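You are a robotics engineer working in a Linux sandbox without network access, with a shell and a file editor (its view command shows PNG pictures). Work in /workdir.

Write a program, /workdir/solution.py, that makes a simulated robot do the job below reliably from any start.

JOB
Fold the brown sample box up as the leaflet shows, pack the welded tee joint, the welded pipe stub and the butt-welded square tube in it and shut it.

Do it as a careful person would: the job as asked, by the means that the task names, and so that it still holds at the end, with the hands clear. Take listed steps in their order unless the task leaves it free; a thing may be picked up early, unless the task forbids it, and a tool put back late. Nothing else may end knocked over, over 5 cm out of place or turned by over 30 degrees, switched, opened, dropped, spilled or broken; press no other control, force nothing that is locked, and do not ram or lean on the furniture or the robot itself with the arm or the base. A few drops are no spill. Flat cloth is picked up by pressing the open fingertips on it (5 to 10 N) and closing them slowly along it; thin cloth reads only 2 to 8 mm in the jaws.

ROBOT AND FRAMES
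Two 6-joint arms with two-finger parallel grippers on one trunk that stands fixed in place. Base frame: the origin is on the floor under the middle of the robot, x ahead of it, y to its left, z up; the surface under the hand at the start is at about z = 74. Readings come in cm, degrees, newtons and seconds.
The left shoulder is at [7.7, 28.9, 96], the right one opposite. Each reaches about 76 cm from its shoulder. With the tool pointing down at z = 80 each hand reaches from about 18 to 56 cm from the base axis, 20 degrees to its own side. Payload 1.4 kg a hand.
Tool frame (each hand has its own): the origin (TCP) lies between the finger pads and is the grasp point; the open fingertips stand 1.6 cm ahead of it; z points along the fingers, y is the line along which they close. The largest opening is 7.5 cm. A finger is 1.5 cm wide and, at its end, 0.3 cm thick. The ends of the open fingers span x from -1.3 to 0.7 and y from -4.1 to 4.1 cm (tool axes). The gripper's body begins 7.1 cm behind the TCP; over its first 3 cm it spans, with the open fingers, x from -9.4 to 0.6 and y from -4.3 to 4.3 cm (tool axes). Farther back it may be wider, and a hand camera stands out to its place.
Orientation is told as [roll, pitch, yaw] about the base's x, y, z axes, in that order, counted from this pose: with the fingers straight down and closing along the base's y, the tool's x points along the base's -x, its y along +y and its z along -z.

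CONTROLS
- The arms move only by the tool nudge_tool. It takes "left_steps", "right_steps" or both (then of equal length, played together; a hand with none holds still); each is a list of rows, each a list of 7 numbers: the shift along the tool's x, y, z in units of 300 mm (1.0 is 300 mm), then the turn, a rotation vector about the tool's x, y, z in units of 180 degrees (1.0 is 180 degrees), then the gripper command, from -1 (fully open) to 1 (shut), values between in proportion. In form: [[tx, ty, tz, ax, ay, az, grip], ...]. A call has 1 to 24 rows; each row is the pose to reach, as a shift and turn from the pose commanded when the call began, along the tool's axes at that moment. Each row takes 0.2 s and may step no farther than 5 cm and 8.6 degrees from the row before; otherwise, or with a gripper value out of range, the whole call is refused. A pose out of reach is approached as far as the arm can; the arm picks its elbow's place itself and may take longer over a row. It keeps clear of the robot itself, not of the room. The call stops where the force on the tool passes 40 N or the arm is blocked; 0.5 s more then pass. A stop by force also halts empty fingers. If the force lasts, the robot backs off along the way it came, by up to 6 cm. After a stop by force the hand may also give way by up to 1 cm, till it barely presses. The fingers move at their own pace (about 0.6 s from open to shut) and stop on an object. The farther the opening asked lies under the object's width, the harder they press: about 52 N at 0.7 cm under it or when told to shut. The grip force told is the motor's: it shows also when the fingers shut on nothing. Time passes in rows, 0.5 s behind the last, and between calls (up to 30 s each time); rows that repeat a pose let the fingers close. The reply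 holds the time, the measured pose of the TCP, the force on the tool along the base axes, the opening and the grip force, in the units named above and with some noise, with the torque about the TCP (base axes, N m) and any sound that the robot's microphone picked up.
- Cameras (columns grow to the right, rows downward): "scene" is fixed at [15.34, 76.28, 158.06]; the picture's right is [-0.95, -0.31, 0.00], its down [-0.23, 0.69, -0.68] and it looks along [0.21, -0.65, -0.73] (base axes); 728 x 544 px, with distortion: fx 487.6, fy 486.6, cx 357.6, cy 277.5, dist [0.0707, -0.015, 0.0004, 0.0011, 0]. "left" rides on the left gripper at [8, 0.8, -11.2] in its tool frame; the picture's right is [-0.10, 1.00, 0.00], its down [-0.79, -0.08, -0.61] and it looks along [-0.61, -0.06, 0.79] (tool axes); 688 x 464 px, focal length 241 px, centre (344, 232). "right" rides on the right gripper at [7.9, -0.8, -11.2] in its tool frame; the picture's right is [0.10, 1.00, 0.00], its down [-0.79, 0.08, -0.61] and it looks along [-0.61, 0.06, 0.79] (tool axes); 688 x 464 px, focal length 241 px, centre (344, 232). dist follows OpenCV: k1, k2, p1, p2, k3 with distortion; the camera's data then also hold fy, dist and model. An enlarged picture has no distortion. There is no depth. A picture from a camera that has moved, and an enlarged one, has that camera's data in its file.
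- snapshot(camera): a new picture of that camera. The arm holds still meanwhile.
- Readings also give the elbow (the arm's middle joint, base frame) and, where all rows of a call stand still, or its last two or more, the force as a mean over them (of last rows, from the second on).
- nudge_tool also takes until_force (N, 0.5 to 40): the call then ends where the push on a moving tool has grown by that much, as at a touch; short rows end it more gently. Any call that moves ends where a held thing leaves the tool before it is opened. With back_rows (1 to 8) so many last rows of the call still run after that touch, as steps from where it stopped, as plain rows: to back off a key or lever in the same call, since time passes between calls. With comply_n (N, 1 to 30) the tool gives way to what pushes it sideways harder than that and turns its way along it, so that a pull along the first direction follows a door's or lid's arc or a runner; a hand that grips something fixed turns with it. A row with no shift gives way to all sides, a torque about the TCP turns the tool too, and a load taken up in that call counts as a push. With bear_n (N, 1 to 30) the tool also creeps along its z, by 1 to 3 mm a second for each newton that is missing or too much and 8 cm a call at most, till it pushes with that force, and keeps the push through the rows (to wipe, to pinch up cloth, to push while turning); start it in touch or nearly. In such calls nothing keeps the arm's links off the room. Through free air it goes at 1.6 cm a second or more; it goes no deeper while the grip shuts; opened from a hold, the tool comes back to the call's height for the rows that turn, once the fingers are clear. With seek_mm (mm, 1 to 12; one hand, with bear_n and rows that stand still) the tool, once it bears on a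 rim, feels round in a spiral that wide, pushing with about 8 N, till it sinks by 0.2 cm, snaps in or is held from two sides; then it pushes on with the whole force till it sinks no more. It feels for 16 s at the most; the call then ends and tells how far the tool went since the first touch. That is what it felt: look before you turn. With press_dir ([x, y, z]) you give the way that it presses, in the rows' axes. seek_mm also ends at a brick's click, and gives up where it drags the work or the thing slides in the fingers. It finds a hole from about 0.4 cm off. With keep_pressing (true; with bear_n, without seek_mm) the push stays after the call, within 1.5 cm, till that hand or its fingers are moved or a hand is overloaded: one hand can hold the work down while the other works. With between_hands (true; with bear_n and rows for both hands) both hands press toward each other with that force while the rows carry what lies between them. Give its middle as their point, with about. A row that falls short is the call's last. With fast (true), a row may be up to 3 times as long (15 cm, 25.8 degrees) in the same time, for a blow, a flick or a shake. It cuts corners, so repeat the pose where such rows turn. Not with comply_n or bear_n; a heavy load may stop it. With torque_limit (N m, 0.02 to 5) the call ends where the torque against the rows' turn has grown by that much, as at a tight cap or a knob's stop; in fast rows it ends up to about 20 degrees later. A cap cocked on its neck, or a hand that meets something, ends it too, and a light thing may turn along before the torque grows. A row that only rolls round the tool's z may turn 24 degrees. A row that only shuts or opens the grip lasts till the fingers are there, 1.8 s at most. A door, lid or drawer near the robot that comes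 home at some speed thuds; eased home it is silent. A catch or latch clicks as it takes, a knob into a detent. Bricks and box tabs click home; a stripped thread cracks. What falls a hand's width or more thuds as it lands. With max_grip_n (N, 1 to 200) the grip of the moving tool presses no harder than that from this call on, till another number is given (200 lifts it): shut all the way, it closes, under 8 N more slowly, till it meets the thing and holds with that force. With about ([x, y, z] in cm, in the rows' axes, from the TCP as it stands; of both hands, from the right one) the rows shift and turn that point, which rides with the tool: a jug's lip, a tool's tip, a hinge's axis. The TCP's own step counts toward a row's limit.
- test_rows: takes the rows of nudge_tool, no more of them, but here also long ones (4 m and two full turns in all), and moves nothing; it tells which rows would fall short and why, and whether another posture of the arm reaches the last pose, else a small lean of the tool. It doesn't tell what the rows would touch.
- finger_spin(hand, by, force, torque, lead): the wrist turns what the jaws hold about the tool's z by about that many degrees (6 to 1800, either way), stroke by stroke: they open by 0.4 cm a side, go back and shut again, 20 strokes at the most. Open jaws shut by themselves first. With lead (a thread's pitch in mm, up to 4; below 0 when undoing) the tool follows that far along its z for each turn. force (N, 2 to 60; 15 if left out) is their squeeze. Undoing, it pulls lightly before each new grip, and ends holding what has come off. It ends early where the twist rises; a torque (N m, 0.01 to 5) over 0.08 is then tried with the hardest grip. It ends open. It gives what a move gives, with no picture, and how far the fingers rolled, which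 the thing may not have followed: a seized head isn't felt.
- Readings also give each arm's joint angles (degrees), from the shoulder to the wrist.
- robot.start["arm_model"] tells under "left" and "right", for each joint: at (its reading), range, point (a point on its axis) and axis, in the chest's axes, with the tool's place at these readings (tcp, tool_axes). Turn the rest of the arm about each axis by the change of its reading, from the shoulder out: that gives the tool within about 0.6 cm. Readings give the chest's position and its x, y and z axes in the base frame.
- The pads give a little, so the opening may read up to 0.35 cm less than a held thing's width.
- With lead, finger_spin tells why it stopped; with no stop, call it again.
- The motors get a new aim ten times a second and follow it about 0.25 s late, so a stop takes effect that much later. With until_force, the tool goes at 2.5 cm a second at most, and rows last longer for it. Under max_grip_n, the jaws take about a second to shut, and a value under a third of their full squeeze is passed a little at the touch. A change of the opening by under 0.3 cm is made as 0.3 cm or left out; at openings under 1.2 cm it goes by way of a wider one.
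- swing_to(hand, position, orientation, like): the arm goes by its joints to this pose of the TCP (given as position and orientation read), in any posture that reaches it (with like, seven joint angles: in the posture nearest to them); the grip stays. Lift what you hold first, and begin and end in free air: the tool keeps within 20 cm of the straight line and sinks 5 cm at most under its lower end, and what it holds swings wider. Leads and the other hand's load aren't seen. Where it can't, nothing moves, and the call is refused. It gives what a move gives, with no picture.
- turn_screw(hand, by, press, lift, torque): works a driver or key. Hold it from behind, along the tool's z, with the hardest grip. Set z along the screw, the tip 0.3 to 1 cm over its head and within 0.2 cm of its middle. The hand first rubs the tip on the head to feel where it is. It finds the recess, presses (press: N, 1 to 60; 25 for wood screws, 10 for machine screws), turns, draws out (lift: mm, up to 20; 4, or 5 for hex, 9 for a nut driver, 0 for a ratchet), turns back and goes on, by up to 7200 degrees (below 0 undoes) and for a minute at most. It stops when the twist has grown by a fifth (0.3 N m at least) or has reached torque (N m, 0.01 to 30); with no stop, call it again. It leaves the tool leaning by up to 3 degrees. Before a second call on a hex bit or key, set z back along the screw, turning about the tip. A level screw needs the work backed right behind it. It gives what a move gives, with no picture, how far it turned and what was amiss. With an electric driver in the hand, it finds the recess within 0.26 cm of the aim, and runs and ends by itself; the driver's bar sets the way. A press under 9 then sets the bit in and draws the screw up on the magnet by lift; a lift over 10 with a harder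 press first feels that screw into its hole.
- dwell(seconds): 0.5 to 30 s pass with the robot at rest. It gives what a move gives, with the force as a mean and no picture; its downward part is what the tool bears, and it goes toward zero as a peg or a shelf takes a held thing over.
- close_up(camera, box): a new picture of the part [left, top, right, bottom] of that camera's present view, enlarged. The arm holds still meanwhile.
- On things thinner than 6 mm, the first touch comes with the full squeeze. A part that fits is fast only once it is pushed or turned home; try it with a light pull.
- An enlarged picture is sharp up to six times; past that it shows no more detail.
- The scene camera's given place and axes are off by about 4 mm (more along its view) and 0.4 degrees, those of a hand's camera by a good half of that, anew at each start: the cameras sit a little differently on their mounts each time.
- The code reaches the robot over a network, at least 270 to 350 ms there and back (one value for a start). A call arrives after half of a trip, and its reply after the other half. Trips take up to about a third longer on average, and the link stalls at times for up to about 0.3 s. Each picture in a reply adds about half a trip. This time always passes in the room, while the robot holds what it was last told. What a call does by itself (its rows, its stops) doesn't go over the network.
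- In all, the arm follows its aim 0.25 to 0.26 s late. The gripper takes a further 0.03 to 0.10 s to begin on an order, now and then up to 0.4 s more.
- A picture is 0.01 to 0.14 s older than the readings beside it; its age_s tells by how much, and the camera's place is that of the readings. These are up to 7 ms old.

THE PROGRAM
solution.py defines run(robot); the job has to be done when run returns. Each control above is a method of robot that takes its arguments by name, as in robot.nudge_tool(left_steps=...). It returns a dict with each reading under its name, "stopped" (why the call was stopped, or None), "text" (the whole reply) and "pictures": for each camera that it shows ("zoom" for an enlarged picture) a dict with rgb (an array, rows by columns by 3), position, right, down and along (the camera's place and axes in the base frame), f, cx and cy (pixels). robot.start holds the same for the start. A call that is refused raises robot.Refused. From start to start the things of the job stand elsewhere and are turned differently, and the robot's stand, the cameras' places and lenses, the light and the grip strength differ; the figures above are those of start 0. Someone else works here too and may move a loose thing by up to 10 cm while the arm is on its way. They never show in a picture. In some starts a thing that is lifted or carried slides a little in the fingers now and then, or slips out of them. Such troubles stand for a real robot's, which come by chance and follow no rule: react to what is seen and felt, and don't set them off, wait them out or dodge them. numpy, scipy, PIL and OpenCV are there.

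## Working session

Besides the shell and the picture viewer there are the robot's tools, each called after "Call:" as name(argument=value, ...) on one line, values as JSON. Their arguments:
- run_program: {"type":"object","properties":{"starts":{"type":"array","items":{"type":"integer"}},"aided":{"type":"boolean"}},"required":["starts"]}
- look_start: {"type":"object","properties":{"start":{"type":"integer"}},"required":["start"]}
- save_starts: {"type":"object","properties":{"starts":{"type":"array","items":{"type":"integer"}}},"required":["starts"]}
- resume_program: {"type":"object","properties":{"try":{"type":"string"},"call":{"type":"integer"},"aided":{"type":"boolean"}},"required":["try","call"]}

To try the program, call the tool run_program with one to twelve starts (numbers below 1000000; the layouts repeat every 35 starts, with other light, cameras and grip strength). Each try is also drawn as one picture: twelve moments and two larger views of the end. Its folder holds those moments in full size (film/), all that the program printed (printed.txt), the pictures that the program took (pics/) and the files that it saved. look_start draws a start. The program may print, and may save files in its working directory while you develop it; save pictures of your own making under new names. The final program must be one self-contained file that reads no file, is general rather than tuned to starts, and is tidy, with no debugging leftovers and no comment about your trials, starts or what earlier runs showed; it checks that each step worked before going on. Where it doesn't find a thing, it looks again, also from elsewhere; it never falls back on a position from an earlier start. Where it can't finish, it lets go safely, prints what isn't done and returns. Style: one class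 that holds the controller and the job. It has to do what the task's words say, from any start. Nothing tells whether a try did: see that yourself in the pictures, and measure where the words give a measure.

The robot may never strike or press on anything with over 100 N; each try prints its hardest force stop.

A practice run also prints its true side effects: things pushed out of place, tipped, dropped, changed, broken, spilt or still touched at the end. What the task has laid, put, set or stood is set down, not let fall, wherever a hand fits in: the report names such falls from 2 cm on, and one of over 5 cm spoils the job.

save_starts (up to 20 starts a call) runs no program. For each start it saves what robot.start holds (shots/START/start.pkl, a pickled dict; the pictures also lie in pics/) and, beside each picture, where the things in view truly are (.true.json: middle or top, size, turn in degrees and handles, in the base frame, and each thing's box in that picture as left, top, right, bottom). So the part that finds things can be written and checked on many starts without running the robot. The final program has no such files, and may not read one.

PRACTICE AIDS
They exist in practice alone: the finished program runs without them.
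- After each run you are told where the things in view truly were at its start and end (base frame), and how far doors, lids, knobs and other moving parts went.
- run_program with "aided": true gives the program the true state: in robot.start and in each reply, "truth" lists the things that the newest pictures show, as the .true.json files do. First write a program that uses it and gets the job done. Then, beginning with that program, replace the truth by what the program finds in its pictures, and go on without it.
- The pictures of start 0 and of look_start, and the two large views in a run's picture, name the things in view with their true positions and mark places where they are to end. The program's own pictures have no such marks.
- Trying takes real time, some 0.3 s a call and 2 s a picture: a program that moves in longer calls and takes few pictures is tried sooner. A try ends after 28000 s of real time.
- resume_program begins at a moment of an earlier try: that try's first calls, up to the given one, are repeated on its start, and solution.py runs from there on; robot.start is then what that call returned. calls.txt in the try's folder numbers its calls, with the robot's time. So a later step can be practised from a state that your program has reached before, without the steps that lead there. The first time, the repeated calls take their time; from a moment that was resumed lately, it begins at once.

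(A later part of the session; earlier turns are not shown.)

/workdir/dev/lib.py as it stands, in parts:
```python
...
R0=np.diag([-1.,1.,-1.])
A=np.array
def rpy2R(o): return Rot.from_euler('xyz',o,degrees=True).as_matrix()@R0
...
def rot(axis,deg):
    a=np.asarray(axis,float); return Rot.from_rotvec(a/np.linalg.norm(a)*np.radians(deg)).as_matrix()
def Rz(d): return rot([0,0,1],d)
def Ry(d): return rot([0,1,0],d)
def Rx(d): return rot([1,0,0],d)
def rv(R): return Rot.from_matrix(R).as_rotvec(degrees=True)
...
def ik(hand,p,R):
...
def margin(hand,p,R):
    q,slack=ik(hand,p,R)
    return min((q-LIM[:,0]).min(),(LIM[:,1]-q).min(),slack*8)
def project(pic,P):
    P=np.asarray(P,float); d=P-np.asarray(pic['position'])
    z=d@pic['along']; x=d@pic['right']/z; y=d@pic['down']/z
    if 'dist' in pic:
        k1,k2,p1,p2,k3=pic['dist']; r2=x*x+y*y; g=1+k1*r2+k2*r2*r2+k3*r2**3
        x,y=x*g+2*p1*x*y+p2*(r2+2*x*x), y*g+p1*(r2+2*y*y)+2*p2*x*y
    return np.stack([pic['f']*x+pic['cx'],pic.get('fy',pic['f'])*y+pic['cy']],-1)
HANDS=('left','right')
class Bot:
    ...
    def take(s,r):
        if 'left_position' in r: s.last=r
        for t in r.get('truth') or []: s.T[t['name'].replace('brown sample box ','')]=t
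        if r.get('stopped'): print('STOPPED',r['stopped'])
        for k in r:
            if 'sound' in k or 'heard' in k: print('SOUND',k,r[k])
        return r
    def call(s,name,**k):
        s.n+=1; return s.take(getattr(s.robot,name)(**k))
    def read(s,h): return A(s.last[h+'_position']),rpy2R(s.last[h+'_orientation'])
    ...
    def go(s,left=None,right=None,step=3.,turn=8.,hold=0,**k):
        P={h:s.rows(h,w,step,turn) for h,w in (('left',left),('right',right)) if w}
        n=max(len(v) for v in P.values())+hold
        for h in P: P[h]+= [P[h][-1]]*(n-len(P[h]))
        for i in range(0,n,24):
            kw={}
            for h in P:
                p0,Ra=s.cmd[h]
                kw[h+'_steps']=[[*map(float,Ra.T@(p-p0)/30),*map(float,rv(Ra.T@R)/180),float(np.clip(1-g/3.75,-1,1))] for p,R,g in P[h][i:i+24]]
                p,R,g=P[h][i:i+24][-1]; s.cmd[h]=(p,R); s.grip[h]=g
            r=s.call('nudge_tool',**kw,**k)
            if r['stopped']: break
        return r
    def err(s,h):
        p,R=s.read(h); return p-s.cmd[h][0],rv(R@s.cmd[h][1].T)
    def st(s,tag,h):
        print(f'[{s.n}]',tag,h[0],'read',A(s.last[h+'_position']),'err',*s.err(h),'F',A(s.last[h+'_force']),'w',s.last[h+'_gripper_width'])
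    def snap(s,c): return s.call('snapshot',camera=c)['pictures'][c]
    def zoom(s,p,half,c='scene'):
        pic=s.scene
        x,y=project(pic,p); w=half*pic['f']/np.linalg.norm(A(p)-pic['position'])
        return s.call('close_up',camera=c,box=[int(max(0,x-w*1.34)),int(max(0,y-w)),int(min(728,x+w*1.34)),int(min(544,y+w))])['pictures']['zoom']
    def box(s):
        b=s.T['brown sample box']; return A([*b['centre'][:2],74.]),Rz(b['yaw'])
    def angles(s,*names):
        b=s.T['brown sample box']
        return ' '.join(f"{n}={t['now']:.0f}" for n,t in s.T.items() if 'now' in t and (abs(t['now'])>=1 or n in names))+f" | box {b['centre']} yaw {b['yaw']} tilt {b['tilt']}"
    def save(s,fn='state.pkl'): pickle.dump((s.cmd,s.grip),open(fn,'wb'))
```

```bash
cd /workdir; cat >> dev/lib.py <<'E'

def hand_balls(w):
    B=[]
    for s in (-1,1):
        for z,xs,r in ((1.0,(-.3,),.5),(-.2,(-1.2,0),.6),(-1.6,(-2.3,-1.2,-.1),.75),(-3.1,(-3.4,-1.8,-.2),.9),(-4.7,(-4.7,-2.5,-.3),1.05),(-6.3,(-8.3,-6.3,-4.3,-2.3,-.3),1.2)):
            B+=[(x,s*(w/2+(1.6-z)*.12),z,r) for x in xs]
    B+=[(x,y,-8.6,1.5) for x in (-8,-4.4,-.8) for y in (-3,0,3)]
    B+=[(-4.4,0,z,3.3) for z in (-11,-14,-17)]+[(-8.8,0,-11,2)]
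    B+=[(x,0,-12,.9) for x in (0,2,4,6)]+[(8.6,0,-12,2.4)]
    return A(B)
def balls(h,p,R,w):
    B=hand_balls(w); C=B[:,:3]@R.T+p
    s=1 if h=='left' else -1; q,_=ik(h,p,R); Z=Rz(-s*q[0]); S=A([6,30*s,96.])+Z@[2,0,0]
    E=S+Z@Ry(q[1])@[0,0,26.4]; J=E+Z@Ry(q[1]+q[2]-90)@[24.5,0,6]; L=Z@Ry(q[1]+q[2]+q[3]-180)
    arm=[(*(S+(E-S)*t),4.5) for t in (.3,.55,.8,1)]+[(*(E+(J-E)*t),4.) for t in (.2,.4,.6,.8,1)]+[(*(J+L@[6,0,-7.4]),3.6),(*(J+L@[4,0,-3]),3.4)]
    return np.vstack([np.c_[C,B[:,3]],arm])
def gap(a,b): return (np.linalg.norm(a[:,None,:3]-b[None,:,:3],axis=2)-a[:,None,3]-b[None,:,3]).min()
def platform_gap(B):
    B=B[:-11]; d=np.maximum(0,np.maximum(A([-15,-43,86.])-B[:,:3],B[:,:3]-A([15,43,92.]))); return (np.linalg.norm(d,axis=1)-B[:,3]).min()
def check(tag,L=None,R=None):
    o=tag
    Bs={}
    for h,a in (('left',L),('right',R)):
        if a is None: continue
        Bs[h]=balls(h,*a); q,sl=ik(h,a[0],a[1])
        o+=f' {h[0]}: q{q.round(0)} m={margin(h,a[0],a[1]):.0f} low={(Bs[h][2:,2]-Bs[h][2:,3])[np.r_[0:15,17:len(Bs[h])-2]].min()-74:.1f} plat={platform_gap(Bs[h]):.1f}'
    if len(Bs)==2: o+=f' gap={gap(*Bs.values()):.1f}'
    print(o)
E
python3 - <<'E'
import re
s=open('/workdir/dev/lib.py').read()
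s=s.replace("""        for i in range(0,n,24):
            kw={}""","""        cur={h:[(*s.cmd[h],s.grip[h])]*n for h in HANDS}; cur.update(P)
        g=min(gap(balls('left',*l),balls('right',*r)) for l,r in zip(cur['left'],cur['right']))
        m=min(margin(h,p,R) for h in P for p,R,_ in P[h])
        if g<0.5 or m<1: print(f'WARN call {s.n+1} gap {g:.1f} margin {m:.0f}')
        for i in range(0,n,24):
            kw={}""")
s=s.replace("""            if r['stopped']: break""","""            if r['stopped']:
                for h in P: s.cmd[h]=s.read(h)
                if not k: raise RuntimeError('stopped')
                break""")
s=s.replace("""    def save(s,fn='state.pkl'): pickle.dump((s.cmd,s.grip),open(fn,'wb'))""","""    def save(s,fn='state.pkl'): pickle.dump((s.cmd,s.grip,s.T,s.scene),open(fn,'wb'))
    def load(s,fn):
        import glob
        s.cmd,s.grip,T,s.scene=pickle.load(open(glob.glob('/workdir/runs/'+fn)[0],'rb')); s.T={**T,**s.T}""")
open('/workdir/dev/lib.py','w').write(s)
E
python3 - <<'E'
import sys; sys.path.insert(0,'/workdir/dev')
from lib import *
o=A([39.6,5.4,74]);Q=Rz(-14)
P=lambda u,v,h: o+Q@[u,v,h+1.6]
check('crash',(A([33.93,17.28,81.44]),rot([-17.8,22.44,62.23],68.5)@Q@Ry(-25)@Rz(-90)@R0,0),(P(0,-5,0),Q@Rx(30)@R0,0))
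for yl in (-90,0):
 for yr in (0,90,-90):
  for u in (-15.5,-9):
    check(f'{yl} {yr} {u}',(P(u,5,0 if u<-10 else 5),Q@Rx(-20)@Ry(-10)@Rz(yl)@R0,0),(P(0,-4,0),Q@Rx(45)@Rz(yr)@R0,0))
E
```

```text
crash l: q[ 25.  20. 120.  31.  87. -13.] m=55 low=7.0 plat=8.5 r: q[ 32.  44. 106.   8.  70.  50.] m=68 low=1.1 plat=11.2 gap=11.1
-90 0 -15.5 l: q[ 39.  13. 152.  -3.  76. -61.] m=23 low=1.1 plat=3.8 r: q[ 29.  46. 115. -15.  59.  53.] m=57 low=1.0 plat=11.0 gap=10.2
-90 0 -9 l: q[ 33.  12. 134.  17.  75. -67.] m=41 low=6.1 plat=10.1 r: q[ 29.  46. 115. -15.  59.  53.] m=57 low=1.0 plat=11.0 gap=9.4
-90 90 -15.5 l: q[ 39.  13. 152.  -3.  76. -61.] m=23 low=1.1 plat=3.8 r: q[ 37.  39. 118. -15.  64. -30.] m=57 low=1.1 plat=18.2 gap=9.1
-90 90 -9 l: q[ 33.  12. 134.  17.  75. -67.] m=41 low=6.1 plat=10.1 r: q[ 37.  39. 118. -15.  64. -30.] m=57 low=1.1 plat=18.2 gap=4.8
-90 -90 -15.5 l: q[ 39.  13. 152.  -3.  76. -61.] m=23 low=1.1 plat=3.8 r: q[ 30.  47. 128. -30.  60. 144.] m=-26 low=-1.0 plat=16.7 gap=11.4
-90 -90 -9 l: q[ 33.  12. 134.  17.  75. -67.] m=41 low=6.1 plat=10.1 r: q[ 30.  47. 128. -30.  60. 144.] m=-26 low=-1.0 plat=16.7 gap=6.5
0 0 -15.5 l: q[ 25.  20. 145.   1.  73.  15.] m=30 low=1.1 plat=-0.8 r: q[ 29.  46. 115. -15.  59.  53.] m=57 low=1.0 plat=11.0 gap=13.6
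0 0 -9 l: q[ 23.  20. 126.  20.  72.  13.] m=49 low=6.1 plat=5.3 r: q[ 29.  46. 115. -15.  59.  53.] m=57 low=1.0 plat=11.0 gap=11.6
0 90 -15.5 l: q[ 25.  20. 145.   1.  73.  15.] m=30 low=1.1 plat=-0.8 r: q[ 37.  39. 118. -15.  64. -30.] m=57 low=1.1 plat=18.2 gap=8.8
0 90 -9 l: q[ 23.  20. 126.  20.  72.  13.] m=49 low=6.1 plat=5.3 r: q[ 37.  39. 118. -15.  64. -30.] m=57 low=1.1 plat=18.2 gap=7.0
0 -90 -15.5 l: q[ 25.  20. 145.   1.  73.  15.] m=30 low=1.1 plat=-0.8 r: q[ 30.  47. 128. -30.  60. 144.] m=-26 low=-1.0 plat=16.7 gap=11.7
0 -90 -9 l: q[ 23.  20. 126.  20.  72.  13.] m=49 low=6.1 plat=5.3 r: q[ 30.  47. 128. -30.  60. 144.] m=-26 low=-1.0 plat=16.7 gap=8.4
```

```bash
cd /workdir
cat > solution.py <<'E'
import sys; sys.path.insert(0,'/workdir/dev')
from lib import *
def run(robot):
    b=Bot(robot); b.scene=robot.start['pictures']['scene']
    o,Q=b.box()
    P=lambda u,v,h: o+Q@[u,v,h+1.6]
    RL=Q@Rx(-15)@Ry(-20)@Rz(-90)@R0; RR=Q@Rx(40)@R0
    b.go(left=[(P(-17,4,10),RL,0),(P(-17,4,1.5),)],right=[(P(-2,-3,10),RR,0),(P(-2,-3,1.5),)],hold=2)
    b.go(left=[(P(-17,4,-.6),)],right=[(P(-2,-3,-2.5),)],step=.6,hold=2); b.st('down','left'); b.st('down','right')
    b.snap('scene'); b.save()
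    for u in (-15.5,-14.5,-13.5,-12.5):
        b.go(left=[(P(u,4,-.3),)],hold=2); b.st(u,'left'); print(b.angles())
    b.snap('left')
    for u,h in ((-12.5,0.3),(-12.5,1),(-12.5,2),(-12,3),(-11,4),(-9,4),(-7,4)):
        b.go(left=[(P(u,4,h),)],hold=2,step=.5); b.st((u,h),'left'); print(b.angles())
    b.zoom(P(-15,4,0),10)
    b.go(left=[(P(-18,4,4),)],hold=2,step=1); print(b.angles())
    b.call('dwell',seconds=10); print(b.angles())
    b.snap('scene')
E
```

```text
(no output)
```

Call:
run_program(starts=[4], aided=true)

```text
start 4: the program ran to its end; ended at 40 s after 19 calls; force stops 0; side effects: none; picture: runs/007_start4/film.png
truly, at the start (base frame, cm): brown sample box middle [39.6, 5.4, 74.1], turned -14.0 degrees; welded tee joint middle [52.7, -20.7, 75.3], turned -139.0 degrees; brown sample box inside top [39.6, 5.6, 74.3], turned -14.0 degrees; welded pipe stub middle [39.6, -27.1, 75.3], turned 174.0 degrees; butt-welded square tube middle [56.2, -36.1, 75.2], turned -174.0 degrees; brown sample box left side middle [27.1, 8.6, 74.1], turned to 0.0 degrees (shut 90.0, open 0.0); brown sample box left front ear middle [24.4, -2.3, 74.1], turned to -0.0 degrees (shut 90.0, open 0.0); brown sample box left back ear middle [30.0, 19.5, 74.1], turned to 0.0 degrees (shut 90.0, open 0.0); brown sample box front wall middle [36.7, -5.5, 74.1], turned to -0.0 degrees (shut 90.0, open 0.0); brown sample box back wall middle [42.4, 16.4, 74.1], turned to -0.0 degrees (shut 90.0, open 0.0); brown sample box wall top middle [36.0, -8.4, 74.1], turned to -0.0 degrees (shut 90.0, open 0.0); brown sample box inner wall middle [35.2, -11.3, 74.1], turned to -0.0 degrees (shut 90.0, open 0.0); brown sample box right side middle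 [52.0, 2.2, 74.1], turned to 0.0 degrees (shut 90.0, open 0.0); brown sample box right front ear middle [49.1, -8.7, 74.1], turned to -0.0 degrees (shut 90.0, open 0.0); brown sample box left lid wing middle [33.8, 30.1, 74.1], turned to 0.0 degrees (shut 90.0, open 0.0); brown sample box right back ear middle [54.8, 13.1, 74.1], turned to 0.0 degrees (shut 90.0, open 0.0)
truly, at the end (base frame, cm): brown sample box middle [39.6, 5.4, 74.1], turned -14.0 degrees; welded tee joint middle [52.7, -20.7, 75.3], turned -139.0 degrees; brown sample box inside top [39.6, 5.6, 74.3], turned -14.0 degrees; welded pipe stub middle [39.6, -27.1, 75.3], turned 174.0 degrees; butt-welded square tube middle [56.2, -36.1, 75.2], turned -174.0 degrees; brown sample box front wall middle [36.7, -5.5, 74.1], turned to -0.0 degrees (shut 90.0, open 0.0); brown sample box left side middle [27.1, 8.6, 74.1], turned to 0.0 degrees (shut 90.0, open 0.0); brown sample box wall top middle [36.0, -8.4, 74.1], turned to -0.0 degrees (shut 90.0, open 0.0); brown sample box left front ear middle [24.4, -2.3, 74.1], turned to -0.0 degrees (shut 90.0, open 0.0); brown sample box left back ear middle [30.0, 19.5, 74.1], turned to 0.0 degrees (shut 90.0, open 0.0); brown sample box back wall middle [42.4, 16.4, 74.1], turned to -0.0 degrees (shut 90.0, open 0.0); brown sample box inner wall middle [35.2, -11.3, 74.1], turned to -0.0 degrees (shut 90.0, open 0.0); brown sample box right side middle [52.0, 2.2, 74.1], turned to 0.0 degrees (shut 90.0, open 0.0); brown sample box right front ear middle [49.1, -8.7, 74.1], turned to -0.0 degrees (shut 90.0, open 0.0); brown sample box right back ear middle [54.8, 13.1, 74.1], turned to 0.0 degrees (shut 90.0, open 0.0); brown sample box left lid wing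 middle [33.8, 30.1, 74.1], turned to 0.0 degrees (shut 90.0, open 0.0)
truly, parts that move: brown sample box left side turns from 90 (shut) to 0 (open) degrees: 0 at the start, 0 to 0 on the way, 0 at the end; brown sample box left front ear turns from 90 (shut) to 0 (open) degrees: -0 at the start, -0 to -0 on the way, -0 at the end; brown sample box left back ear turns from 90 (shut) to 0 (open) degrees: 0 at the start, 0 to 0 on the way, 0 at the end; brown sample box front wall turns from 90 (shut) to 0 (open) degrees: -0 at the start, -0 to -0 on the way, -0 at the end; brown sample box back wall turns from 90 (shut) to 0 (open) degrees: -0 at the start, -0 to -0 on the way, -0 at the end; brown sample box wall top turns from 90 (shut) to 0 (open) degrees: -0 at the start, -0 to -0 on the way, -0 at the end; brown sample box inner wall turns from 90 (shut) to 0 (open) degrees: -0 at the start, -0 to -0 on the way, -0 at the end; brown sample box right side turns from 90 (shut) to 0 (open) degrees: 0 at the start, 0 to 0 on the way, 0 at the end
[2] down l read [24.09 13.42 78.87] err [0.02 0.03 3.87] [ 0.05 -0.21  0.45] F [-1.9 -0.3  1.5] w 0.0
[2] down r read [37.07  2.99 76.6 ] err [0.14 0.02 3.5 ] [-0.02 -0.1  -0.1 ] F [-0.5 -0.1  1.1] w 0.0
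[4] -15.5 l read [25.43 13.06 79.14] err [-0.1   0.03  3.84] [ 0.03 -0.31  0.38] F [-1.1  0.6  0. ] w 0.0
 | box [39.6, 5.4, 74.1] yaw -14.0 tilt 0
[5] -14.5 l read [26.42 12.86 78.98] err [-0.08  0.07  3.68] [ 0.19 -0.05  0.3 ] F [-1.3  0.3  0.1] w 0.0
 | box [39.6, 5.4, 74.1] yaw -14.0 tilt 0
[6] -13.5 l read [27.36 12.58 78.94] err [-0.11  0.03  3.64] [ 0.19 -0.05  0.3 ] F [-0.6  0.5  0.6] w 0.0
 | box [39.6, 5.4, 74.1] yaw -14.0 tilt 0
[7] -12.5 l read [28.38 12.16 79.09] err [-0.06 -0.15  3.79] [ 0.05 -0.21  0.35] F [-0.4  0.4  1. ] w 0.0
 | box [39.6, 5.4, 74.1] yaw -14.0 tilt 0
[9] (-12.5, 0.3) l read [28.33 12.39 79.34] err [-0.11  0.08  3.44] [0.22 0.05 0.37] F [-0.9  0.8 -1.1] w 0.0
 | box [39.6, 5.4, 74.1] yaw -14.0 tilt 0
[10] (-12.5, 1) l read [28.34 12.36 80.13] err [-0.1   0.05  3.53] [0.22 0.05 0.27] F [ 1.1 -0.5 -2.1] w 0.0
 | box [39.6, 5.4, 74.1] yaw -14.0 tilt 0
[11] (-12.5, 2) l read [28.34 12.41 81.16] err [-0.1   0.1   3.56] [ 0.19 -0.05  0.3 ] F [ 0.1  0.4 -1.2] w 0.0
 | box [39.6, 5.4, 74.1] yaw -14.0 tilt 0
[12] (-12, 3) l read [28.82 12.21 82.1 ] err [-0.1   0.03  3.5 ] [ 0.19 -0.05  0.3 ] F [-0.7 -0.1 -2. ] w 0.0
 | box [39.6, 5.4, 74.1] yaw -14.0 tilt 0
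[13] (-11, 4) l read [29.84 11.9  83.22] err [-0.05 -0.04  3.62] [ 0.19 -0.05  0.3 ] F [ 0.  -0.7 -0.4] w 0.0
 | box [39.6, 5.4, 74.1] yaw -14.0 tilt 0
[14] (-9, 4) l read [31.84 11.46 83.46] err [0.   0.   3.86] [ 0.05 -0.21  0.35] F [-1.2  0.4  0.5] w 0.0
 | box [39.6, 5.4, 74.1] yaw -14.0 tilt 0
[15] (-7, 4) l read [33.71 10.99 83.42] err [-0.07  0.02  3.82] [ 0.17 -0.14  0.33] F [-0.6  0.6  0.2] w 0.0
 | box [39.6, 5.4, 74.1] yaw -14.0 tilt 0
 | box [39.6, 5.4, 74.1] yaw -14.0 tilt 0
 | box [39.6, 5.4, 74.1] yaw -14.0 tilt 0
```

```bash
cd /workdir; head -4 runs/007_start4/calls.txt; python3 - <<'E'
s=open('/workdir/dev/lib.py').read()
s=s.replace("""        for k in r:
            if 'sound' in k or 'heard' in k: print('SOUND',k,r[k])
""","""        for l in r.get('text','').split('\\n'):
            if l and not l.startswith(('t:','left_','right_','chest','left joints','right joints','taken')): print('NOTE',s.n,l[:300])
""")
open('/workdir/dev/lib.py','w').write(s)
s=open('/workdir/solution.py').read()
s=s.replace("    b.go(left=[(P(-17,4,-.6),)]","    b.st('a','left'); b.st('a','right'); print(b.last['text'])\n    b.go(left=[(P(-17,4,-.6),)]").replace("b.save()","b.save(); return")
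open('/workdir/solution.py','w').write(s)
E
```

```text
1 4.0 s nudge_tool
2 5.1 s nudge_tool
3 5.5 s snapshot
4 7.0 s nudge_tool
```

Call:
run_program(starts=[4], aided=true)

```text
start 4: the program ran to its end; ended at 6 s after 3 calls; force stops 0; side effects: none; picture: runs/008_start4/film.png
truly, at the start (base frame, cm): brown sample box middle [39.6, 5.4, 74.1], turned -14.0 degrees; welded tee joint middle [52.7, -20.7, 75.3], turned -139.0 degrees; brown sample box inside top [39.6, 5.6, 74.3], turned -14.0 degrees; welded pipe stub middle [39.6, -27.1, 75.3], turned 174.0 degrees; butt-welded square tube middle [56.2, -36.1, 75.2], turned -174.0 degrees; brown sample box left side middle [27.1, 8.6, 74.1], turned to 0.0 degrees (shut 90.0, open 0.0); brown sample box left front ear middle [24.4, -2.3, 74.1], turned to -0.0 degrees (shut 90.0, open 0.0); brown sample box left back ear middle [30.0, 19.5, 74.1], turned to 0.0 degrees (shut 90.0, open 0.0); brown sample box front wall middle [36.7, -5.5, 74.1], turned to -0.0 degrees (shut 90.0, open 0.0); brown sample box back wall middle [42.4, 16.4, 74.1], turned to -0.0 degrees (shut 90.0, open 0.0); brown sample box wall top middle [36.0, -8.4, 74.1], turned to -0.0 degrees (shut 90.0, open 0.0); brown sample box inner wall middle [35.2, -11.3, 74.1], turned to -0.0 degrees (shut 90.0, open 0.0); brown sample box right side middle [52.0, 2.2, 74.1], turned to 0.0 degrees (shut 90.0, open 0.0); brown sample box right front ear middle [49.1, -8.7, 74.1], turned to -0.0 degrees (shut 90.0, open 0.0); brown sample box left lid wing middle [33.8, 30.1, 74.1], turned to 0.0 degrees (shut 90.0, open 0.0); brown sample box right back ear middle [54.8, 13.1, 74.1], turned to 0.0 degrees (shut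 90.0, open 0.0)
truly, at the end (base frame, cm): brown sample box middle [39.6, 5.4, 74.1], turned -14.0 degrees; welded tee joint middle [52.7, -20.7, 75.3], turned -139.0 degrees; brown sample box inside top [39.6, 5.6, 74.3], turned -14.0 degrees; welded pipe stub middle [39.6, -27.1, 75.3], turned 174.0 degrees; butt-welded square tube middle [56.2, -36.1, 75.2], turned -174.0 degrees; brown sample box left side middle [27.1, 8.6, 74.1], turned to 0.0 degrees (shut 90.0, open 0.0); brown sample box front wall middle [36.7, -5.5, 74.1], turned to -0.0 degrees (shut 90.0, open 0.0); brown sample box left back ear middle [30.0, 19.5, 74.1], turned to 0.0 degrees (shut 90.0, open 0.0); brown sample box wall top middle [36.0, -8.4, 74.1], turned to -0.0 degrees (shut 90.0, open 0.0); brown sample box left front ear middle [24.4, -2.3, 74.1], turned to -0.0 degrees (shut 90.0, open 0.0); brown sample box back wall middle [42.4, 16.4, 74.1], turned to -0.0 degrees (shut 90.0, open 0.0); brown sample box inner wall middle [35.2, -11.3, 74.1], turned to -0.0 degrees (shut 90.0, open 0.0); brown sample box right side middle [52.0, 2.2, 74.1], turned to 0.0 degrees (shut 90.0, open 0.0); brown sample box right front ear middle [49.1, -8.7, 74.1], turned to -0.0 degrees (shut 90.0, open 0.0); brown sample box right back ear middle [54.8, 13.1, 74.1], turned to 0.0 degrees (shut 90.0, open 0.0); brown sample box left lid wing middle [33.8, 30.1, 74.1], turned to 0.0 degrees (shut 90.0, open 0.0)
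truly, parts that move: brown sample box left side turns from 90 (shut) to 0 (open) degrees: 0 at the start, 0 to 0 on the way, 0 at the end; brown sample box left front ear turns from 90 (shut) to 0 (open) degrees: -0 at the start, -0 to -0 on the way, -0 at the end; brown sample box left back ear turns from 90 (shut) to 0 (open) degrees: 0 at the start, 0 to 0 on the way, 0 at the end; brown sample box front wall turns from 90 (shut) to 0 (open) degrees: -0 at the start, -0 to -0 on the way, -0 at the end; brown sample box back wall turns from 90 (shut) to 0 (open) degrees: -0 at the start, -0 to -0 on the way, -0 at the end; brown sample box wall top turns from 90 (shut) to 0 (open) degrees: -0 at the start, -0 to -0 on the way, -0 at the end; brown sample box inner wall turns from 90 (shut) to 0 (open) degrees: -0 at the start, -0 to -0 on the way, -0 at the end; brown sample box right side turns from 90 (shut) to 0 (open) degrees: 0 at the start, 0 to 0 on the way, 0 at the end
NOTE 1 left hand out of reach, approached as far as the arm can: row 16 (row 16: the arm would meet the robot's body; short by 1.6 cm and 0.0 degrees)
[1] a l read [24.13 13.36 78.95] err [ 0.06 -0.03  1.85] [-0.14 -0.16  0.15] F [-0.5  0.   1.5] w 0.0
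[1] a r read [37.08  3.05 77.18] err [0.15 0.08 0.08] [ 0.05 -0.22  0.  ] F [-0.2 -0.3  1. ] w 0.0
t: 3.9
left_position: [24.13, 13.36, 78.95]
left_orientation: [20.2, -15.1, -103.9]
left_force: [-0.5, 0.0, 1.5]
left_torque: [0.05, 0.04, 0.03]
left_gripper_width: 0.0
left_gripper_force: 44.8
left_joint angles: [51.0, 0.2, 0.0, 158.0, -3.3, 90.7, -50.4]
left_elbow: [7.32, 28.42, 122.4]
left hand out of reach, approached as far as the arm can: row 16 (row 16: the arm would meet the robot's body; short by 1.6 cm and 0.0 degrees)
right_position: [37.08, 3.05, 77.18]
right_orientation: [40.1, -0.2, -14.0]
right_force: [-0.2, -0.3, 1.0]
right_torque: [-0.02, 0.0, -0.02]
right_gripper_width: 0.0
right_gripper_force: 44.5
right_joint angles: [33.4, 41.3, 0.0, 113.5, -6.8, 64.3, 54.8]
right_elbow: [22.21, -19.28, 115.81]
left joints allow a turn about the tool's z of: [0.0, -40.0]
right joints allow a turn about the tool's z of: [60.0, -180.0]
chest position: [-0.01, 0.0, 95.98]
chest axes: [[1.0, 0.0, 0.0], [0.0, 1.0, 0.0], [0.0, 0.0, 1.0]]
NOTE 2 left hand out of reach, approached as far as the arm can: row 1 (row 1: the arm would meet the robot's body; short by 0.5 cm and 0.0 degrees)
[2] down l read [24.12 13.39 78.82] err [ 0.05 -0.    3.82] [-0.02 -0.09  0.13] F [-2.  -0.6  1.4] w 0.0
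[2] down r read [37.05  3.02 76.64] err [0.12 0.05 3.54] [-0.02 -0.1  -0.  ] F [-0.6 -0.2  1.1] w 0.0
```

```bash
cd /workdir; python3 - <<'E'
import sys; sys.path.insert(0,'/workdir/dev')
from lib import *
p=A([24.13, 13.36, 78.95]);R=rpy2R([20.2, -15.1, -103.9])
check('x',(p,R,0))
B=balls('left',p,R,0); 
for b in B[45:]: print(b)
# platform corners from scene pictures
E
python3 -c "
import sys; sys.path.insert(0,'dev')
from lib import *
ims=[]
for s in (0,5,8,32):
    pic=pickle.load(open(f'shots/{s}/start.pkl','rb'))['pictures']['scene']; im=np.clip((pic['rgb']/255.)**0.6*290,0,255).astype(np.uint8).copy()
    for z in (85,89):
        q=project(pic,[[-10,-42,z],[17,-42,z],[17,42,z],[-10,42,z]]); cv2.polylines(im,[q.astype(np.int32)],True,(255,0,0),1)
    ims.append(im[150:,250:])
cv2.imwrite('/tmp/a.png',np.hstack(ims)[:,:,::-1])"
```

```text
x l: q[ 51.   0. 158.  -3.  91. -50.] m=17 low=4.5 plat=0.6
[18.41 14.68 95.5   3.3 ]
[19.05  8.64 91.21  2.  ]
[20.81 17.2  89.82  0.9 ]
[21.28 19.08 89.3   0.9 ]
[21.74 20.95 88.78  0.9 ]
[22.2  22.83 88.26  0.9 ]
[22.81 25.26 87.58  2.4 ]
[  7.28  28.43 103.92   4.5 ]
[  7.29  28.41 110.52   4.5 ]
[  7.3   28.39 117.12   4.5 ]
[  7.31  28.38 122.4    4.5 ]
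[  9.16  26.1  118.29   4.  ]
[ 11.    23.83 114.19   4.  ]
[ 12.85  21.55 110.08   4.  ]
[ 14.7   19.27 105.98   4.  ]
[ 16.54  16.99 101.87   4.  ]
[21.94 10.34 97.7   3.6 ]
[ 19.62  13.19 100.84   3.4 ]
```

View /tmp/a.png

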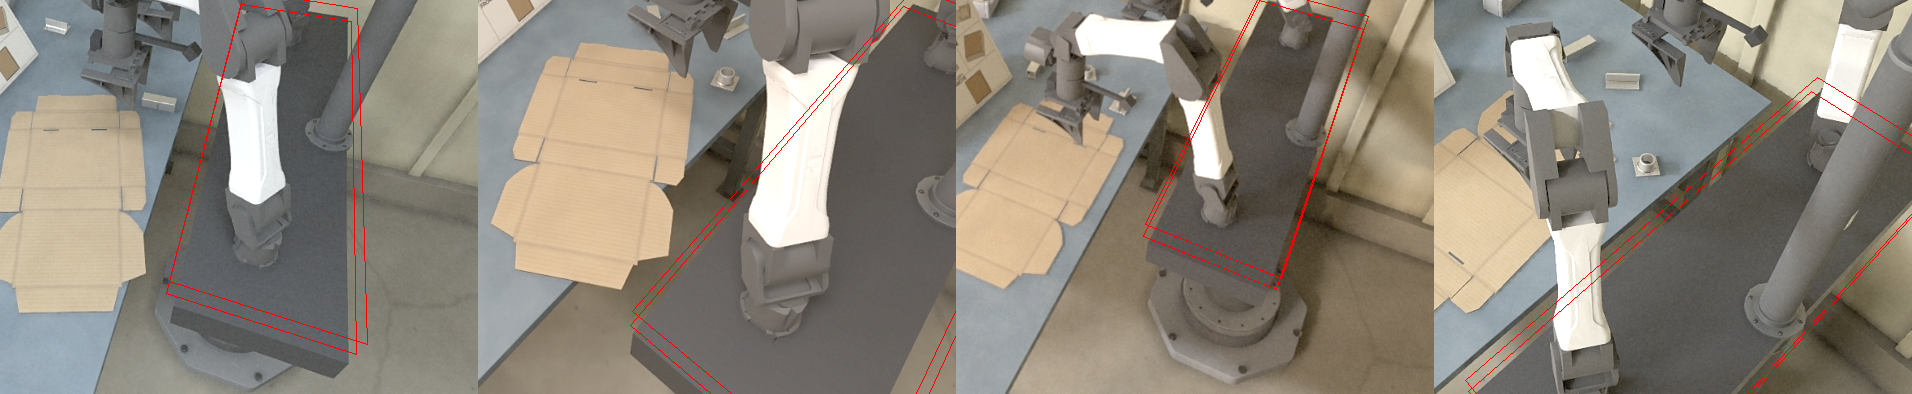

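```bash
cd /workdir; python3 - <<'E'
s=open('/workdir/dev/lib.py').read()
s=s.replace("""        if g<0.5 or m<1: print(f'WARN call {s.n+1} gap {g:.1f} margin {m:.0f}')""","""        pl=min(platform_gap(balls(h,*x)) for h in P for x in P[h])
        if g<0.5 or m<1 or pl<1: print(f'WARN call {s.n+1} gap {g:.1f} margin {m:.0f} plat {pl:.1f}')""")
s=s.replace("""            if r['stopped']:
                for h""","""            if r['stopped'] or 'out of reach' in r['text']:
                for h""")
open('/workdir/dev/lib.py','w').write(s)
s=open('/workdir/solution.py').read()
s=s.replace("    b.st('a','left'); b.st('a','right'); print(b.last['text'])\n","").replace("; return","").replace("Ry(-20)","Ry(-8)")
s=s.replace("b.st(u,'left'); print(b.angles())","b.st(b.angles(),'left')").replace("b.st((u,h),'left'); print(b.angles())","b.st(b.angles(),'left')")
open('/workdir/solution.py','w').write(s)
E
```

```text
(no output)
```

Call:
run_program(starts=[4], aided=true)

```text
start 4: the program ran to its end; ended at 42 s after 19 calls; force stops 0; side effects: sample box is still touched; picture: runs/009_start4/film.png
truly, at the start (base frame, cm): brown sample box middle [39.6, 5.4, 74.1], turned -14.0 degrees; welded tee joint middle [52.7, -20.7, 75.3], turned -139.0 degrees; brown sample box inside top [39.6, 5.6, 74.3], turned -14.0 degrees; welded pipe stub middle [39.6, -27.1, 75.3], turned 174.0 degrees; butt-welded square tube middle [56.2, -36.1, 75.2], turned -174.0 degrees; brown sample box left side middle [27.1, 8.6, 74.1], turned to 0.0 degrees (shut 90.0, open 0.0); brown sample box left front ear middle [24.4, -2.3, 74.1], turned to -0.0 degrees (shut 90.0, open 0.0); brown sample box left back ear middle [30.0, 19.5, 74.1], turned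 to 0.0 degrees (shut 90.0, open 0.0); brown sample box front wall middle [36.7, -5.5, 74.1], turned to -0.0 degrees (shut 90.0, open 0.0); brown sample box back wall middle [42.4, 16.4, 74.1], turned to -0.0 degrees (shut 90.0, open 0.0); brown sample box wall top middle [36.0, -8.4, 74.1], turned to -0.0 degrees (shut 90.0, open 0.0); brown sample box inner wall middle [35.2, -11.3, 74.1], turned to -0.0 degrees (shut 90.0, open 0.0); brown sample box right side middle [52.0, 2.2, 74.1], turned to 0.0 degrees (shut 90.0, open 0.0); brown sample box right front ear middle [49.1, -8.7, 74.1], turned to -0.0 degrees (shut 90.0, open 0.0); brown sample box left lid wing middle [33.8, 30.1, 74.1], turned to 0.0 degrees (shut 90.0, open 0.0); brown sample box right back ear middle [54.8, 13.1, 74.1], turned to 0.0 degrees (shut 90.0, open 0.0)
truly, at the end (base frame, cm): brown sample box middle [40.1, 6.3, 74.1], turned -15.0 degrees; welded tee joint middle [52.7, -20.7, 75.3], turned -139.0 degrees; brown sample box inside top [40.1, 6.4, 74.3], turned -15.0 degrees; welded pipe stub middle [39.6, -27.1, 75.3], turned 174.0 degrees; butt-welded square tube middle [56.2, -36.1, 75.2], turned -174.0 degrees; brown sample box left side middle [27.7, 9.5, 74.1], turned to 0.0 degrees (shut 90.0, open 0.0); brown sample box front wall middle [37.2, -4.7, 74.1], turned to 0.0 degrees (shut 90.0, open 0.0); brown sample box wall top middle [36.5, -7.6, 74.2], turned to -0.0 degrees (shut 90.0, open 0.0); brown sample box left back ear middle [30.5, 20.4, 74.2], turned to 0.0 degrees (shut 90.0, open 0.0); brown sample box left front ear middle [24.9, -1.4, 74.2], turned to 0.0 degrees (shut 90.0, open 0.0); brown sample box back wall middle [42.9, 17.2, 74.1], turned to 0.0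 degrees (shut 90.0, open 0.0); brown sample box inner wall middle [35.8, -10.4, 74.2], turned to -0.0 degrees (shut 90.0, open 0.0); brown sample box right side middle [52.5, 3.1, 74.1], turned to 0.0 degrees (shut 90.0, open 0.0); brown sample box right front ear middle [49.7, -7.8, 74.2], turned to 0.0 degrees (shut 90.0, open 0.0); brown sample box right back ear middle [55.3, 14.0, 74.2], turned to 0.1 degrees (shut 90.0, open 0.0); brown sample box left lid wing middle [34.4, 31.0, 74.2], turned to 0.0 degrees (shut 90.0, open 0.0)
truly, parts that move: brown sample box left side turns from 90 (shut) to 0 (open) degrees: 0 at the start, 0 to 0.1 on the way, 0 at the end; brown sample box left front ear turns from 90 (shut) to 0 (open) degrees: -0 at the start, -0 to -0 on the way, 0 at the end; brown sample box left back ear turns from 90 (shut) to 0 (open) degrees: 0 at the start, 0 to 0 on the way, 0 at the end; brown sample box front wall turns from 90 (shut) to 0 (open) degrees: -0 at the start, -0 to -0 on the way, 0 at the end; brown sample box back wall turns from 90 (shut) to 0 (open) degrees: -0 at the start, -0 to -0 on the way, 0 at the end; brown sample box wall top turns from 90 (shut) to 0 (open) degrees: -0 at the start, -0 to -0 on the way, -0 at the end; brown sample box inner wall turns from 90 (shut) to 0 (open) degrees: -0 at the start, -0 to -0 on the way, -0 at the end; brown sample box right side turns from 90 (shut) to 0 (open) degrees: 0 at the start, 0 to 0 on the way, 0 at the end
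[2] down l read [24.01 13.38 75.12] err [-0.06 -0.01  0.12] [-0.07 -0.28  0.08] F [-0.6 -0.8  0. ] w 0.0
[2] down r read [37.54  3.76 74.76] err [0.61 0.79 1.66] [ 2.77 -1.29  0.72] F [-1.5 -1.5  5.5] w 0.0
[4]  | box [39.9, 6.3, 74.1] yaw -14.0 tilt 0 l read [25.45 13.13 75.4 ] err [-0.08  0.1   0.1 ] [-0.09 -0.37  0.1 ] F [-1.5 -0.7 -0.5] w 0.0
[5]  | box [39.9, 6.3, 74.1] yaw -14.0 tilt 0 l read [25.81 13.03 75.22] err [-0.69  0.24 -0.08] [ 0.31  0.82 -0.03] F [-3.4  0.1  2.1] w 0.0
[6]  | box [39.9, 6.3, 74.1] yaw -14.0 tilt 0 l read [25.89 12.98 75.31] err [-1.58  0.43  0.01] [0.8  2.89 0.1 ] F [-5.3  1.   5.9] w 0.0
[7]  | box [39.9, 6.3, 74.1] yaw -14.0 tilt 0 l read [25.99 12.93 75.35] err [-2.45  0.62  0.05] [1.27 4.96 0.13] F [-6.6  2.3  9.6] w 0.0
[9]  | box [40.0, 6.3, 74.1] yaw -14.0 tilt 0 l read [26.06 12.98 75.34] err [-2.38  0.67 -0.56] [ 1.16  4.89 -0.05] F [-3.3 -0.7  1.6] w 0.0
[10]  | box [40.1, 6.3, 74.1] yaw -15.0 tilt 0 l read [27.86 12.42 76.36] err [-0.58  0.11 -0.24] [ 0.18  1.15 -0.01] F [ 0.  -0.9 -1.3] w 0.0
[11]  | box [40.1, 6.3, 74.1] yaw -15.0 tilt 0 l read [28.22 12.32 77.4 ] err [-0.22  0.01 -0.2 ] [-0.2   0.45 -0.1 ] F [ 0.4 -0.7 -1.3] w 0.0
[12]  | box [40.1, 6.3, 74.1] yaw -15.0 tilt 0 l read [28.74 12.12 78.36] err [-0.18 -0.06 -0.24] [-0.1   0.42 -0.  ] F [-0.6  0.  -0.1] w 0.0
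[13]  | box [40.1, 6.3, 74.1] yaw -15.0 tilt 0 l read [29.77 11.92 79.43] err [-0.12 -0.02 -0.17] [0.07 0.28 0.02] F [ 0.   0.  -1.7] w 0.0
[14]  | box [40.1, 6.3, 74.1] yaw -15.0 tilt 0 l read [31.83 11.47 79.71] err [-0.01  0.01  0.11] [-0.02 -0.09  0.13] F [-0.9 -0.1  0. ] w 0.0
[15]  | box [40.1, 6.3, 74.1] yaw -15.0 tilt 0 l read [33.8  10.98 79.8 ] err [0.02 0.01 0.2 ] [ 0.05 -0.21  0.05] F [-2.   0.7 -0.2] w 0.0
NOTE 16 5.33 times; it has an f, cx and cy of its own
 | box [40.1, 6.3, 74.1] yaw -15.0 tilt 0
 | box [40.1, 6.3, 74.1] yaw -15.0 tilt 0
```

```bash
cd /workdir; cat >> dev/lib.py <<'E'

KP=A([80,80,80,40,10,10.])
def fk(hand,q):
    s=1 if hand=='left' else -1
    Z=Rz(-s*q[0]); O=A([6,30*s,96.]); S=O+Z@[2,0,0]
    E=S+Z@Ry(q[1])@[0,0,26.4]; J=E+Z@Ry(q[1]+q[2]-90)@[24.5,0,6]; L=Z@Ry(q[1]+q[2]+q[3]-180)
    W=J+L@[0,0,-7.4]; R=L@Rx(s*(q[4]-90))@Rz(s*q[5])@R0; p=W+4.4*R[:,0]+16.63*R[:,2]
    ax=A([[0,0,-s],Z[:,1],Z[:,1],Z[:,1],s*L[:,0],-s*R[:,2]]); pt=A([O,S,E,J,W,W])
    return p,R,ax,pt
def pushed(hand,p,R,F,at=(0,0,1.6)):
    q,_=ik(hand,p,R); _,_,ax,pt=fk(hand,q)
    tau=np.cross(ax,(p+R@A(at)-pt)/100)@A(F,float)
    return fk(hand,q+np.degrees(tau/KP))[:2]
E
python3 - <<'E'
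s=open('/workdir/dev/lib.py').read()
s=s.replace("""            r=s.call('nudge_tool',**kw,**k)
""","""            r=s.call('nudge_tool',**kw,**k); s.log.append((dict(s.cmd),{a:b for a,b in r.items() if a!='truth'})); pickle.dump(s.log,open('log.pkl','wb'))
""").replace("'taken')): print","'taken')) and 'its own' not in l: print")
s=s.replace("""    def err(s,h):""","""    def force(s,h,at=(0,0,1.6)):
        p,R=s.read(h); q,_=ik(h,p,R); qc,_=ik(h,*s.cmd[h]); _,_,ax,pt=fk(h,q)
        J=np.cross(ax,(p+R@A(at)-pt)/100); w=A([.5,.4,.4,2,3,3])
        return np.linalg.lstsq(J*w[:,None],KP*np.radians(qc-q)*w,rcond=None)[0]
    def err(s,h):""")
open('/workdir/dev/lib.py','w').write(s)
E
cat > solution.py <<'E'
import sys; sys.path.insert(0,'/workdir/dev')
from lib import *
def run(robot):
    b=Bot(robot); b.scene=robot.start['pictures']['scene']
    o,Q=b.box()
    P=lambda u,v,h: o+Q@[u,v,h]
    def tip(h,pt,R,at,F=(0,0,0)): return pushed(h,pt-R@A(at),R,Q@A(F,float),at)
    RR=Q@Rx(30)@Ry(-15)@R0; T0=(0,0,1.6)
    b.go(left=[(P(-17,4,12),Q@Rz(-90)@R0,7.5)],right=[(P(0,-2,12),RR,0),tip('right',P(0,-2,2),RR,T0)],hold=1)
    b.go(right=[tip('right',P(0,-2,0),RR,T0),tip('right',P(0,-2,0),RR,T0,(0,0,-14))],step=.5,hold=2); b.st('down','right'); print(b.force('right'))
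    b.snap('scene')
    for tilt,w,fu in ((8,7.5,4),(25,7.5,4),(45,7.5,4),(30,0,4),(45,7.5,8)):
        o,Q=b.box(); R=Q@Ry(-tilt)@Rz(-90)@R0; at=(0,-w/2,1.6); print('---',tilt,w,fu,R[:,1])
        f=lambda u,h,F=(0,0,0): tip('left',P(u,3,h),R,at,F)
        b.go(left=[(*f(-17.5,8),w),f(-17.5,2)]); b.go(left=[f(-17.5,-1.2)],step=.5,hold=2)
        def rep(t):
            p,Rr=b.read('left'); x=Q.T@(p+Rr@A(at)-o); print(t,x,Q.T@b.force('left',at),b.angles()); return x
        x=rep('down'); h0=x[2]
        b.go(left=[f(-15,h0,(0,0,-2)),f(-15,h0,(fu,0,-2))],step=.5,hold=2); x=rep('push'); u0=x[0]
        b.zoom(P(-15,3,0),3)
        for dh in (.3,.7,1.2,2):
            b.go(left=[f(u0,h0+dh,(fu,0,0))],step=.3,hold=1); rep(dh)
        if b.T['left side']['now']>5: break
        b.go(left=[f(-17.5,8)])
    b.save()
E
python3 - <<'E'
import sys; sys.path.insert(0,'/workdir/dev')
from lib import *
for h in HANDS:
    q=A([20,30,100,20,70,30.]);p,R,ax,pt=fk(h,q);print(ik(h,p,R)[0])
    for i in range(6):
        d=np.zeros(6);d[i]=.01;p2,R2,_,_=fk(h,q+d);print(np.abs(rv(R2@R.T)*100-ax[i]).max().round(3),np.abs((p2-p)/np.radians(.01)-np.cross(ax[i],p-pt[i])).max().round(2),end='; ')
print(Rz(-90)@R0)
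E
```

```text
[ 20.  30. 100.  20.  70.  30.]
0.0 0.0; 0.0 0.0; 0.0 0.0; 0.0 0.0; 0.0 0.0; 0.0 0.0; [ 20.  30. 100.  20.  70.  30.]
0.0 0.0; 0.0 0.0; 0.0 0.0; 0.0 0.0; 0.0 0.0; 0.0 0.0; [[-0.  1.  0.]
 [ 1.  0.  0.]
 [ 0.  0. -1.]]
```

Call:
run_program(starts=[16], aided=true)

```text
start 16: the program crashed; ended at 3 s after 1 calls; force stops 0; side effects: none; picture: runs/010_start16/film.png
truly, at the start (base frame, cm): brown sample box middle [48.1, 8.1, 74.1], turned 27.0 degrees; welded tee joint middle [39.9, -20.3, 75.3], turned 166.0 degrees; brown sample box inside top [48.0, 8.2, 74.3], turned 27.0 degrees; welded pipe stub middle [53.9, -31.5, 75.3], turned 44.0 degrees; butt-welded square tube middle [65.5, -16.7, 75.2], turned 52.0 degrees; brown sample box left back ear middle [31.6, 12.3, 74.1], turned to 0.0 degrees (shut 90.0, open 0.0); brown sample box left side middle [36.6, 2.3, 74.1], turned to 0.0 degrees (shut 90.0, open 0.0); brown sample box left front ear middle [41.8, -7.8, 74.1], turned to -0.0 degrees (shut 90.0, open 0.0); brown sample box left lid wing middle [27.4, 22.8, 74.1], turned to 0.0 degrees (shut 90.0, open 0.0); brown sample box back wall middle [42.9, 18.2, 74.1], turned to -0.0 degrees (shut 90.0, open 0.0); brown sample box lid middle [38.1, 27.8, 74.1], turned to 0.0 degrees (shut 90.0, open 0.0); brown sample box inner wall middle [55.9, -7.3, 74.1], turned to -0.0 degrees (shut 90.0, open 0.0); brown sample box wall top middle [54.6, -4.7, 74.1], turned to -0.0 degrees (shut 90.0, open 0.0); brown sample box front wall middle [53.2, -2.0, 74.1], turned to -0.0 degrees (shut 90.0, open 0.0); brown sample box lid flap middle [33.4, 37.0, 74.1], turned to 0.0 degrees (shut 90.0, open 0.0); brown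 sample box right back ear middle [54.4, 23.9, 74.1], turned to 0.0 degrees (shut 90.0, open 0.0)
truly, at the end (base frame, cm): brown sample box middle [48.1, 8.1, 74.1], turned 27.0 degrees; welded tee joint middle [39.9, -20.3, 75.3], turned 166.0 degrees; brown sample box inside top [48.0, 8.2, 74.3], turned 27.0 degrees; welded pipe stub middle [53.9, -31.5, 75.3], turned 44.0 degrees; butt-welded square tube middle [65.5, -16.7, 75.2], turned 52.0 degrees; brown sample box left side middle [36.6, 2.3, 74.1], turned to 0.0 degrees (shut 90.0, open 0.0); brown sample box front wall middle [53.2, -2.0, 74.1], turned to -0.0 degrees (shut 90.0, open 0.0); brown sample box left back ear middle [31.6, 12.3, 74.1], turned to 0.0 degrees (shut 90.0, open 0.0); brown sample box wall top middle [54.6, -4.7, 74.1], turned to -0.0 degrees (shut 90.0, open 0.0); brown sample box inner wall middle [55.9, -7.3, 74.1], turned to -0.0 degrees (shut 90.0, open 0.0); brown sample box left front ear middle [41.8, -7.8, 74.1], turned to -0.0 degrees (shut 90.0, open 0.0); brown sample box right side middle [59.5, 13.9, 74.1], turned to 0.0 degrees (shut 90.0, open 0.0); brown sample box back wall middle [42.9, 18.2, 74.1], turned to -0.0 degrees (shut 90.0, open 0.0); brown sample box right front ear middle [64.6, 3.8, 74.1], turned to -0.0 degrees (shut 90.0, open 0.0); brown sample box left lid wing middle [27.4, 22.8, 74.1], turned to 0.0 degrees (shut 90.0, open 0.0); brown sample box right back ear middle [54.4, 23.9, 74.1], turned to 0.0 degrees (shut 90.0, open 0.0)
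truly, parts that move: brown sample box left back ear turns from 90 (shut) to 0 (open) degrees: 0 at the start, 0 to 0 on the way, 0 at the end; brown sample box left side turns from 90 (shut) to 0 (open) degrees: 0 at the start, 0 to 0 on the way, 0 at the end; brown sample box left front ear turns from 90 (shut) to 0 (open) degrees: -0 at the start, -0 to -0 on the way, -0 at the end; brown sample box left lid wing turns from 90 (shut) to 0 (open) degrees: 0 at the start, 0 to 0 on the way, 0 at the end; brown sample box back wall turns from 90 (shut) to 0 (open) degrees: -0 at the start, -0 to -0 on the way, -0 at the end; brown sample box lid turns from 90 (shut) to 0 (open) degrees: 0 at the start, 0 to 0 on the way, 0 at the end; brown sample box inner wall turns from 90 (shut) to 0 (open) degrees: -0 at the start, -0 to -0 on the way, -0 at the end; brown sample box wall top turns from 90 (shut) to 0 (open) degrees: -0 at the start, -0 to -0 on the way, -0 at the end
WARN call 1 gap -1.3 margin -2 plat 9.9
NOTE 1 right hand out of reach, approached as far as the arm can: row 11 (row 11: the arm can't take that pose from this posture; short by 0.7 cm and 1.0 degrees)
Traceback (most recent call last):
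  File "solution.py", line 9, in run
    b.go(left=[(P(-17,4,12),Q@Rz(-90)@R0,7.5)],right=[(P(0,-2,12),RR,0),tip('right',P(0,-2,2),RR,T0)],hold=1)
    ~~~~^^^^^^^^^^^^^^^^^^^^^^^^^^^^^^^^^^^^^^^^^^^^^^^^^^^^^^^^^^^^^^^^^^^^^^^^^^^^^^^^^^^^^^^^^^^^^^^^^^^^^
  File "/workdir/dev/lib.py", line 91, in go
    if not k: raise RuntimeError('stopped')
              ^^^^^^^^^^^^^^^^^^^^^^^^^^^^^
RuntimeError: stopped
```

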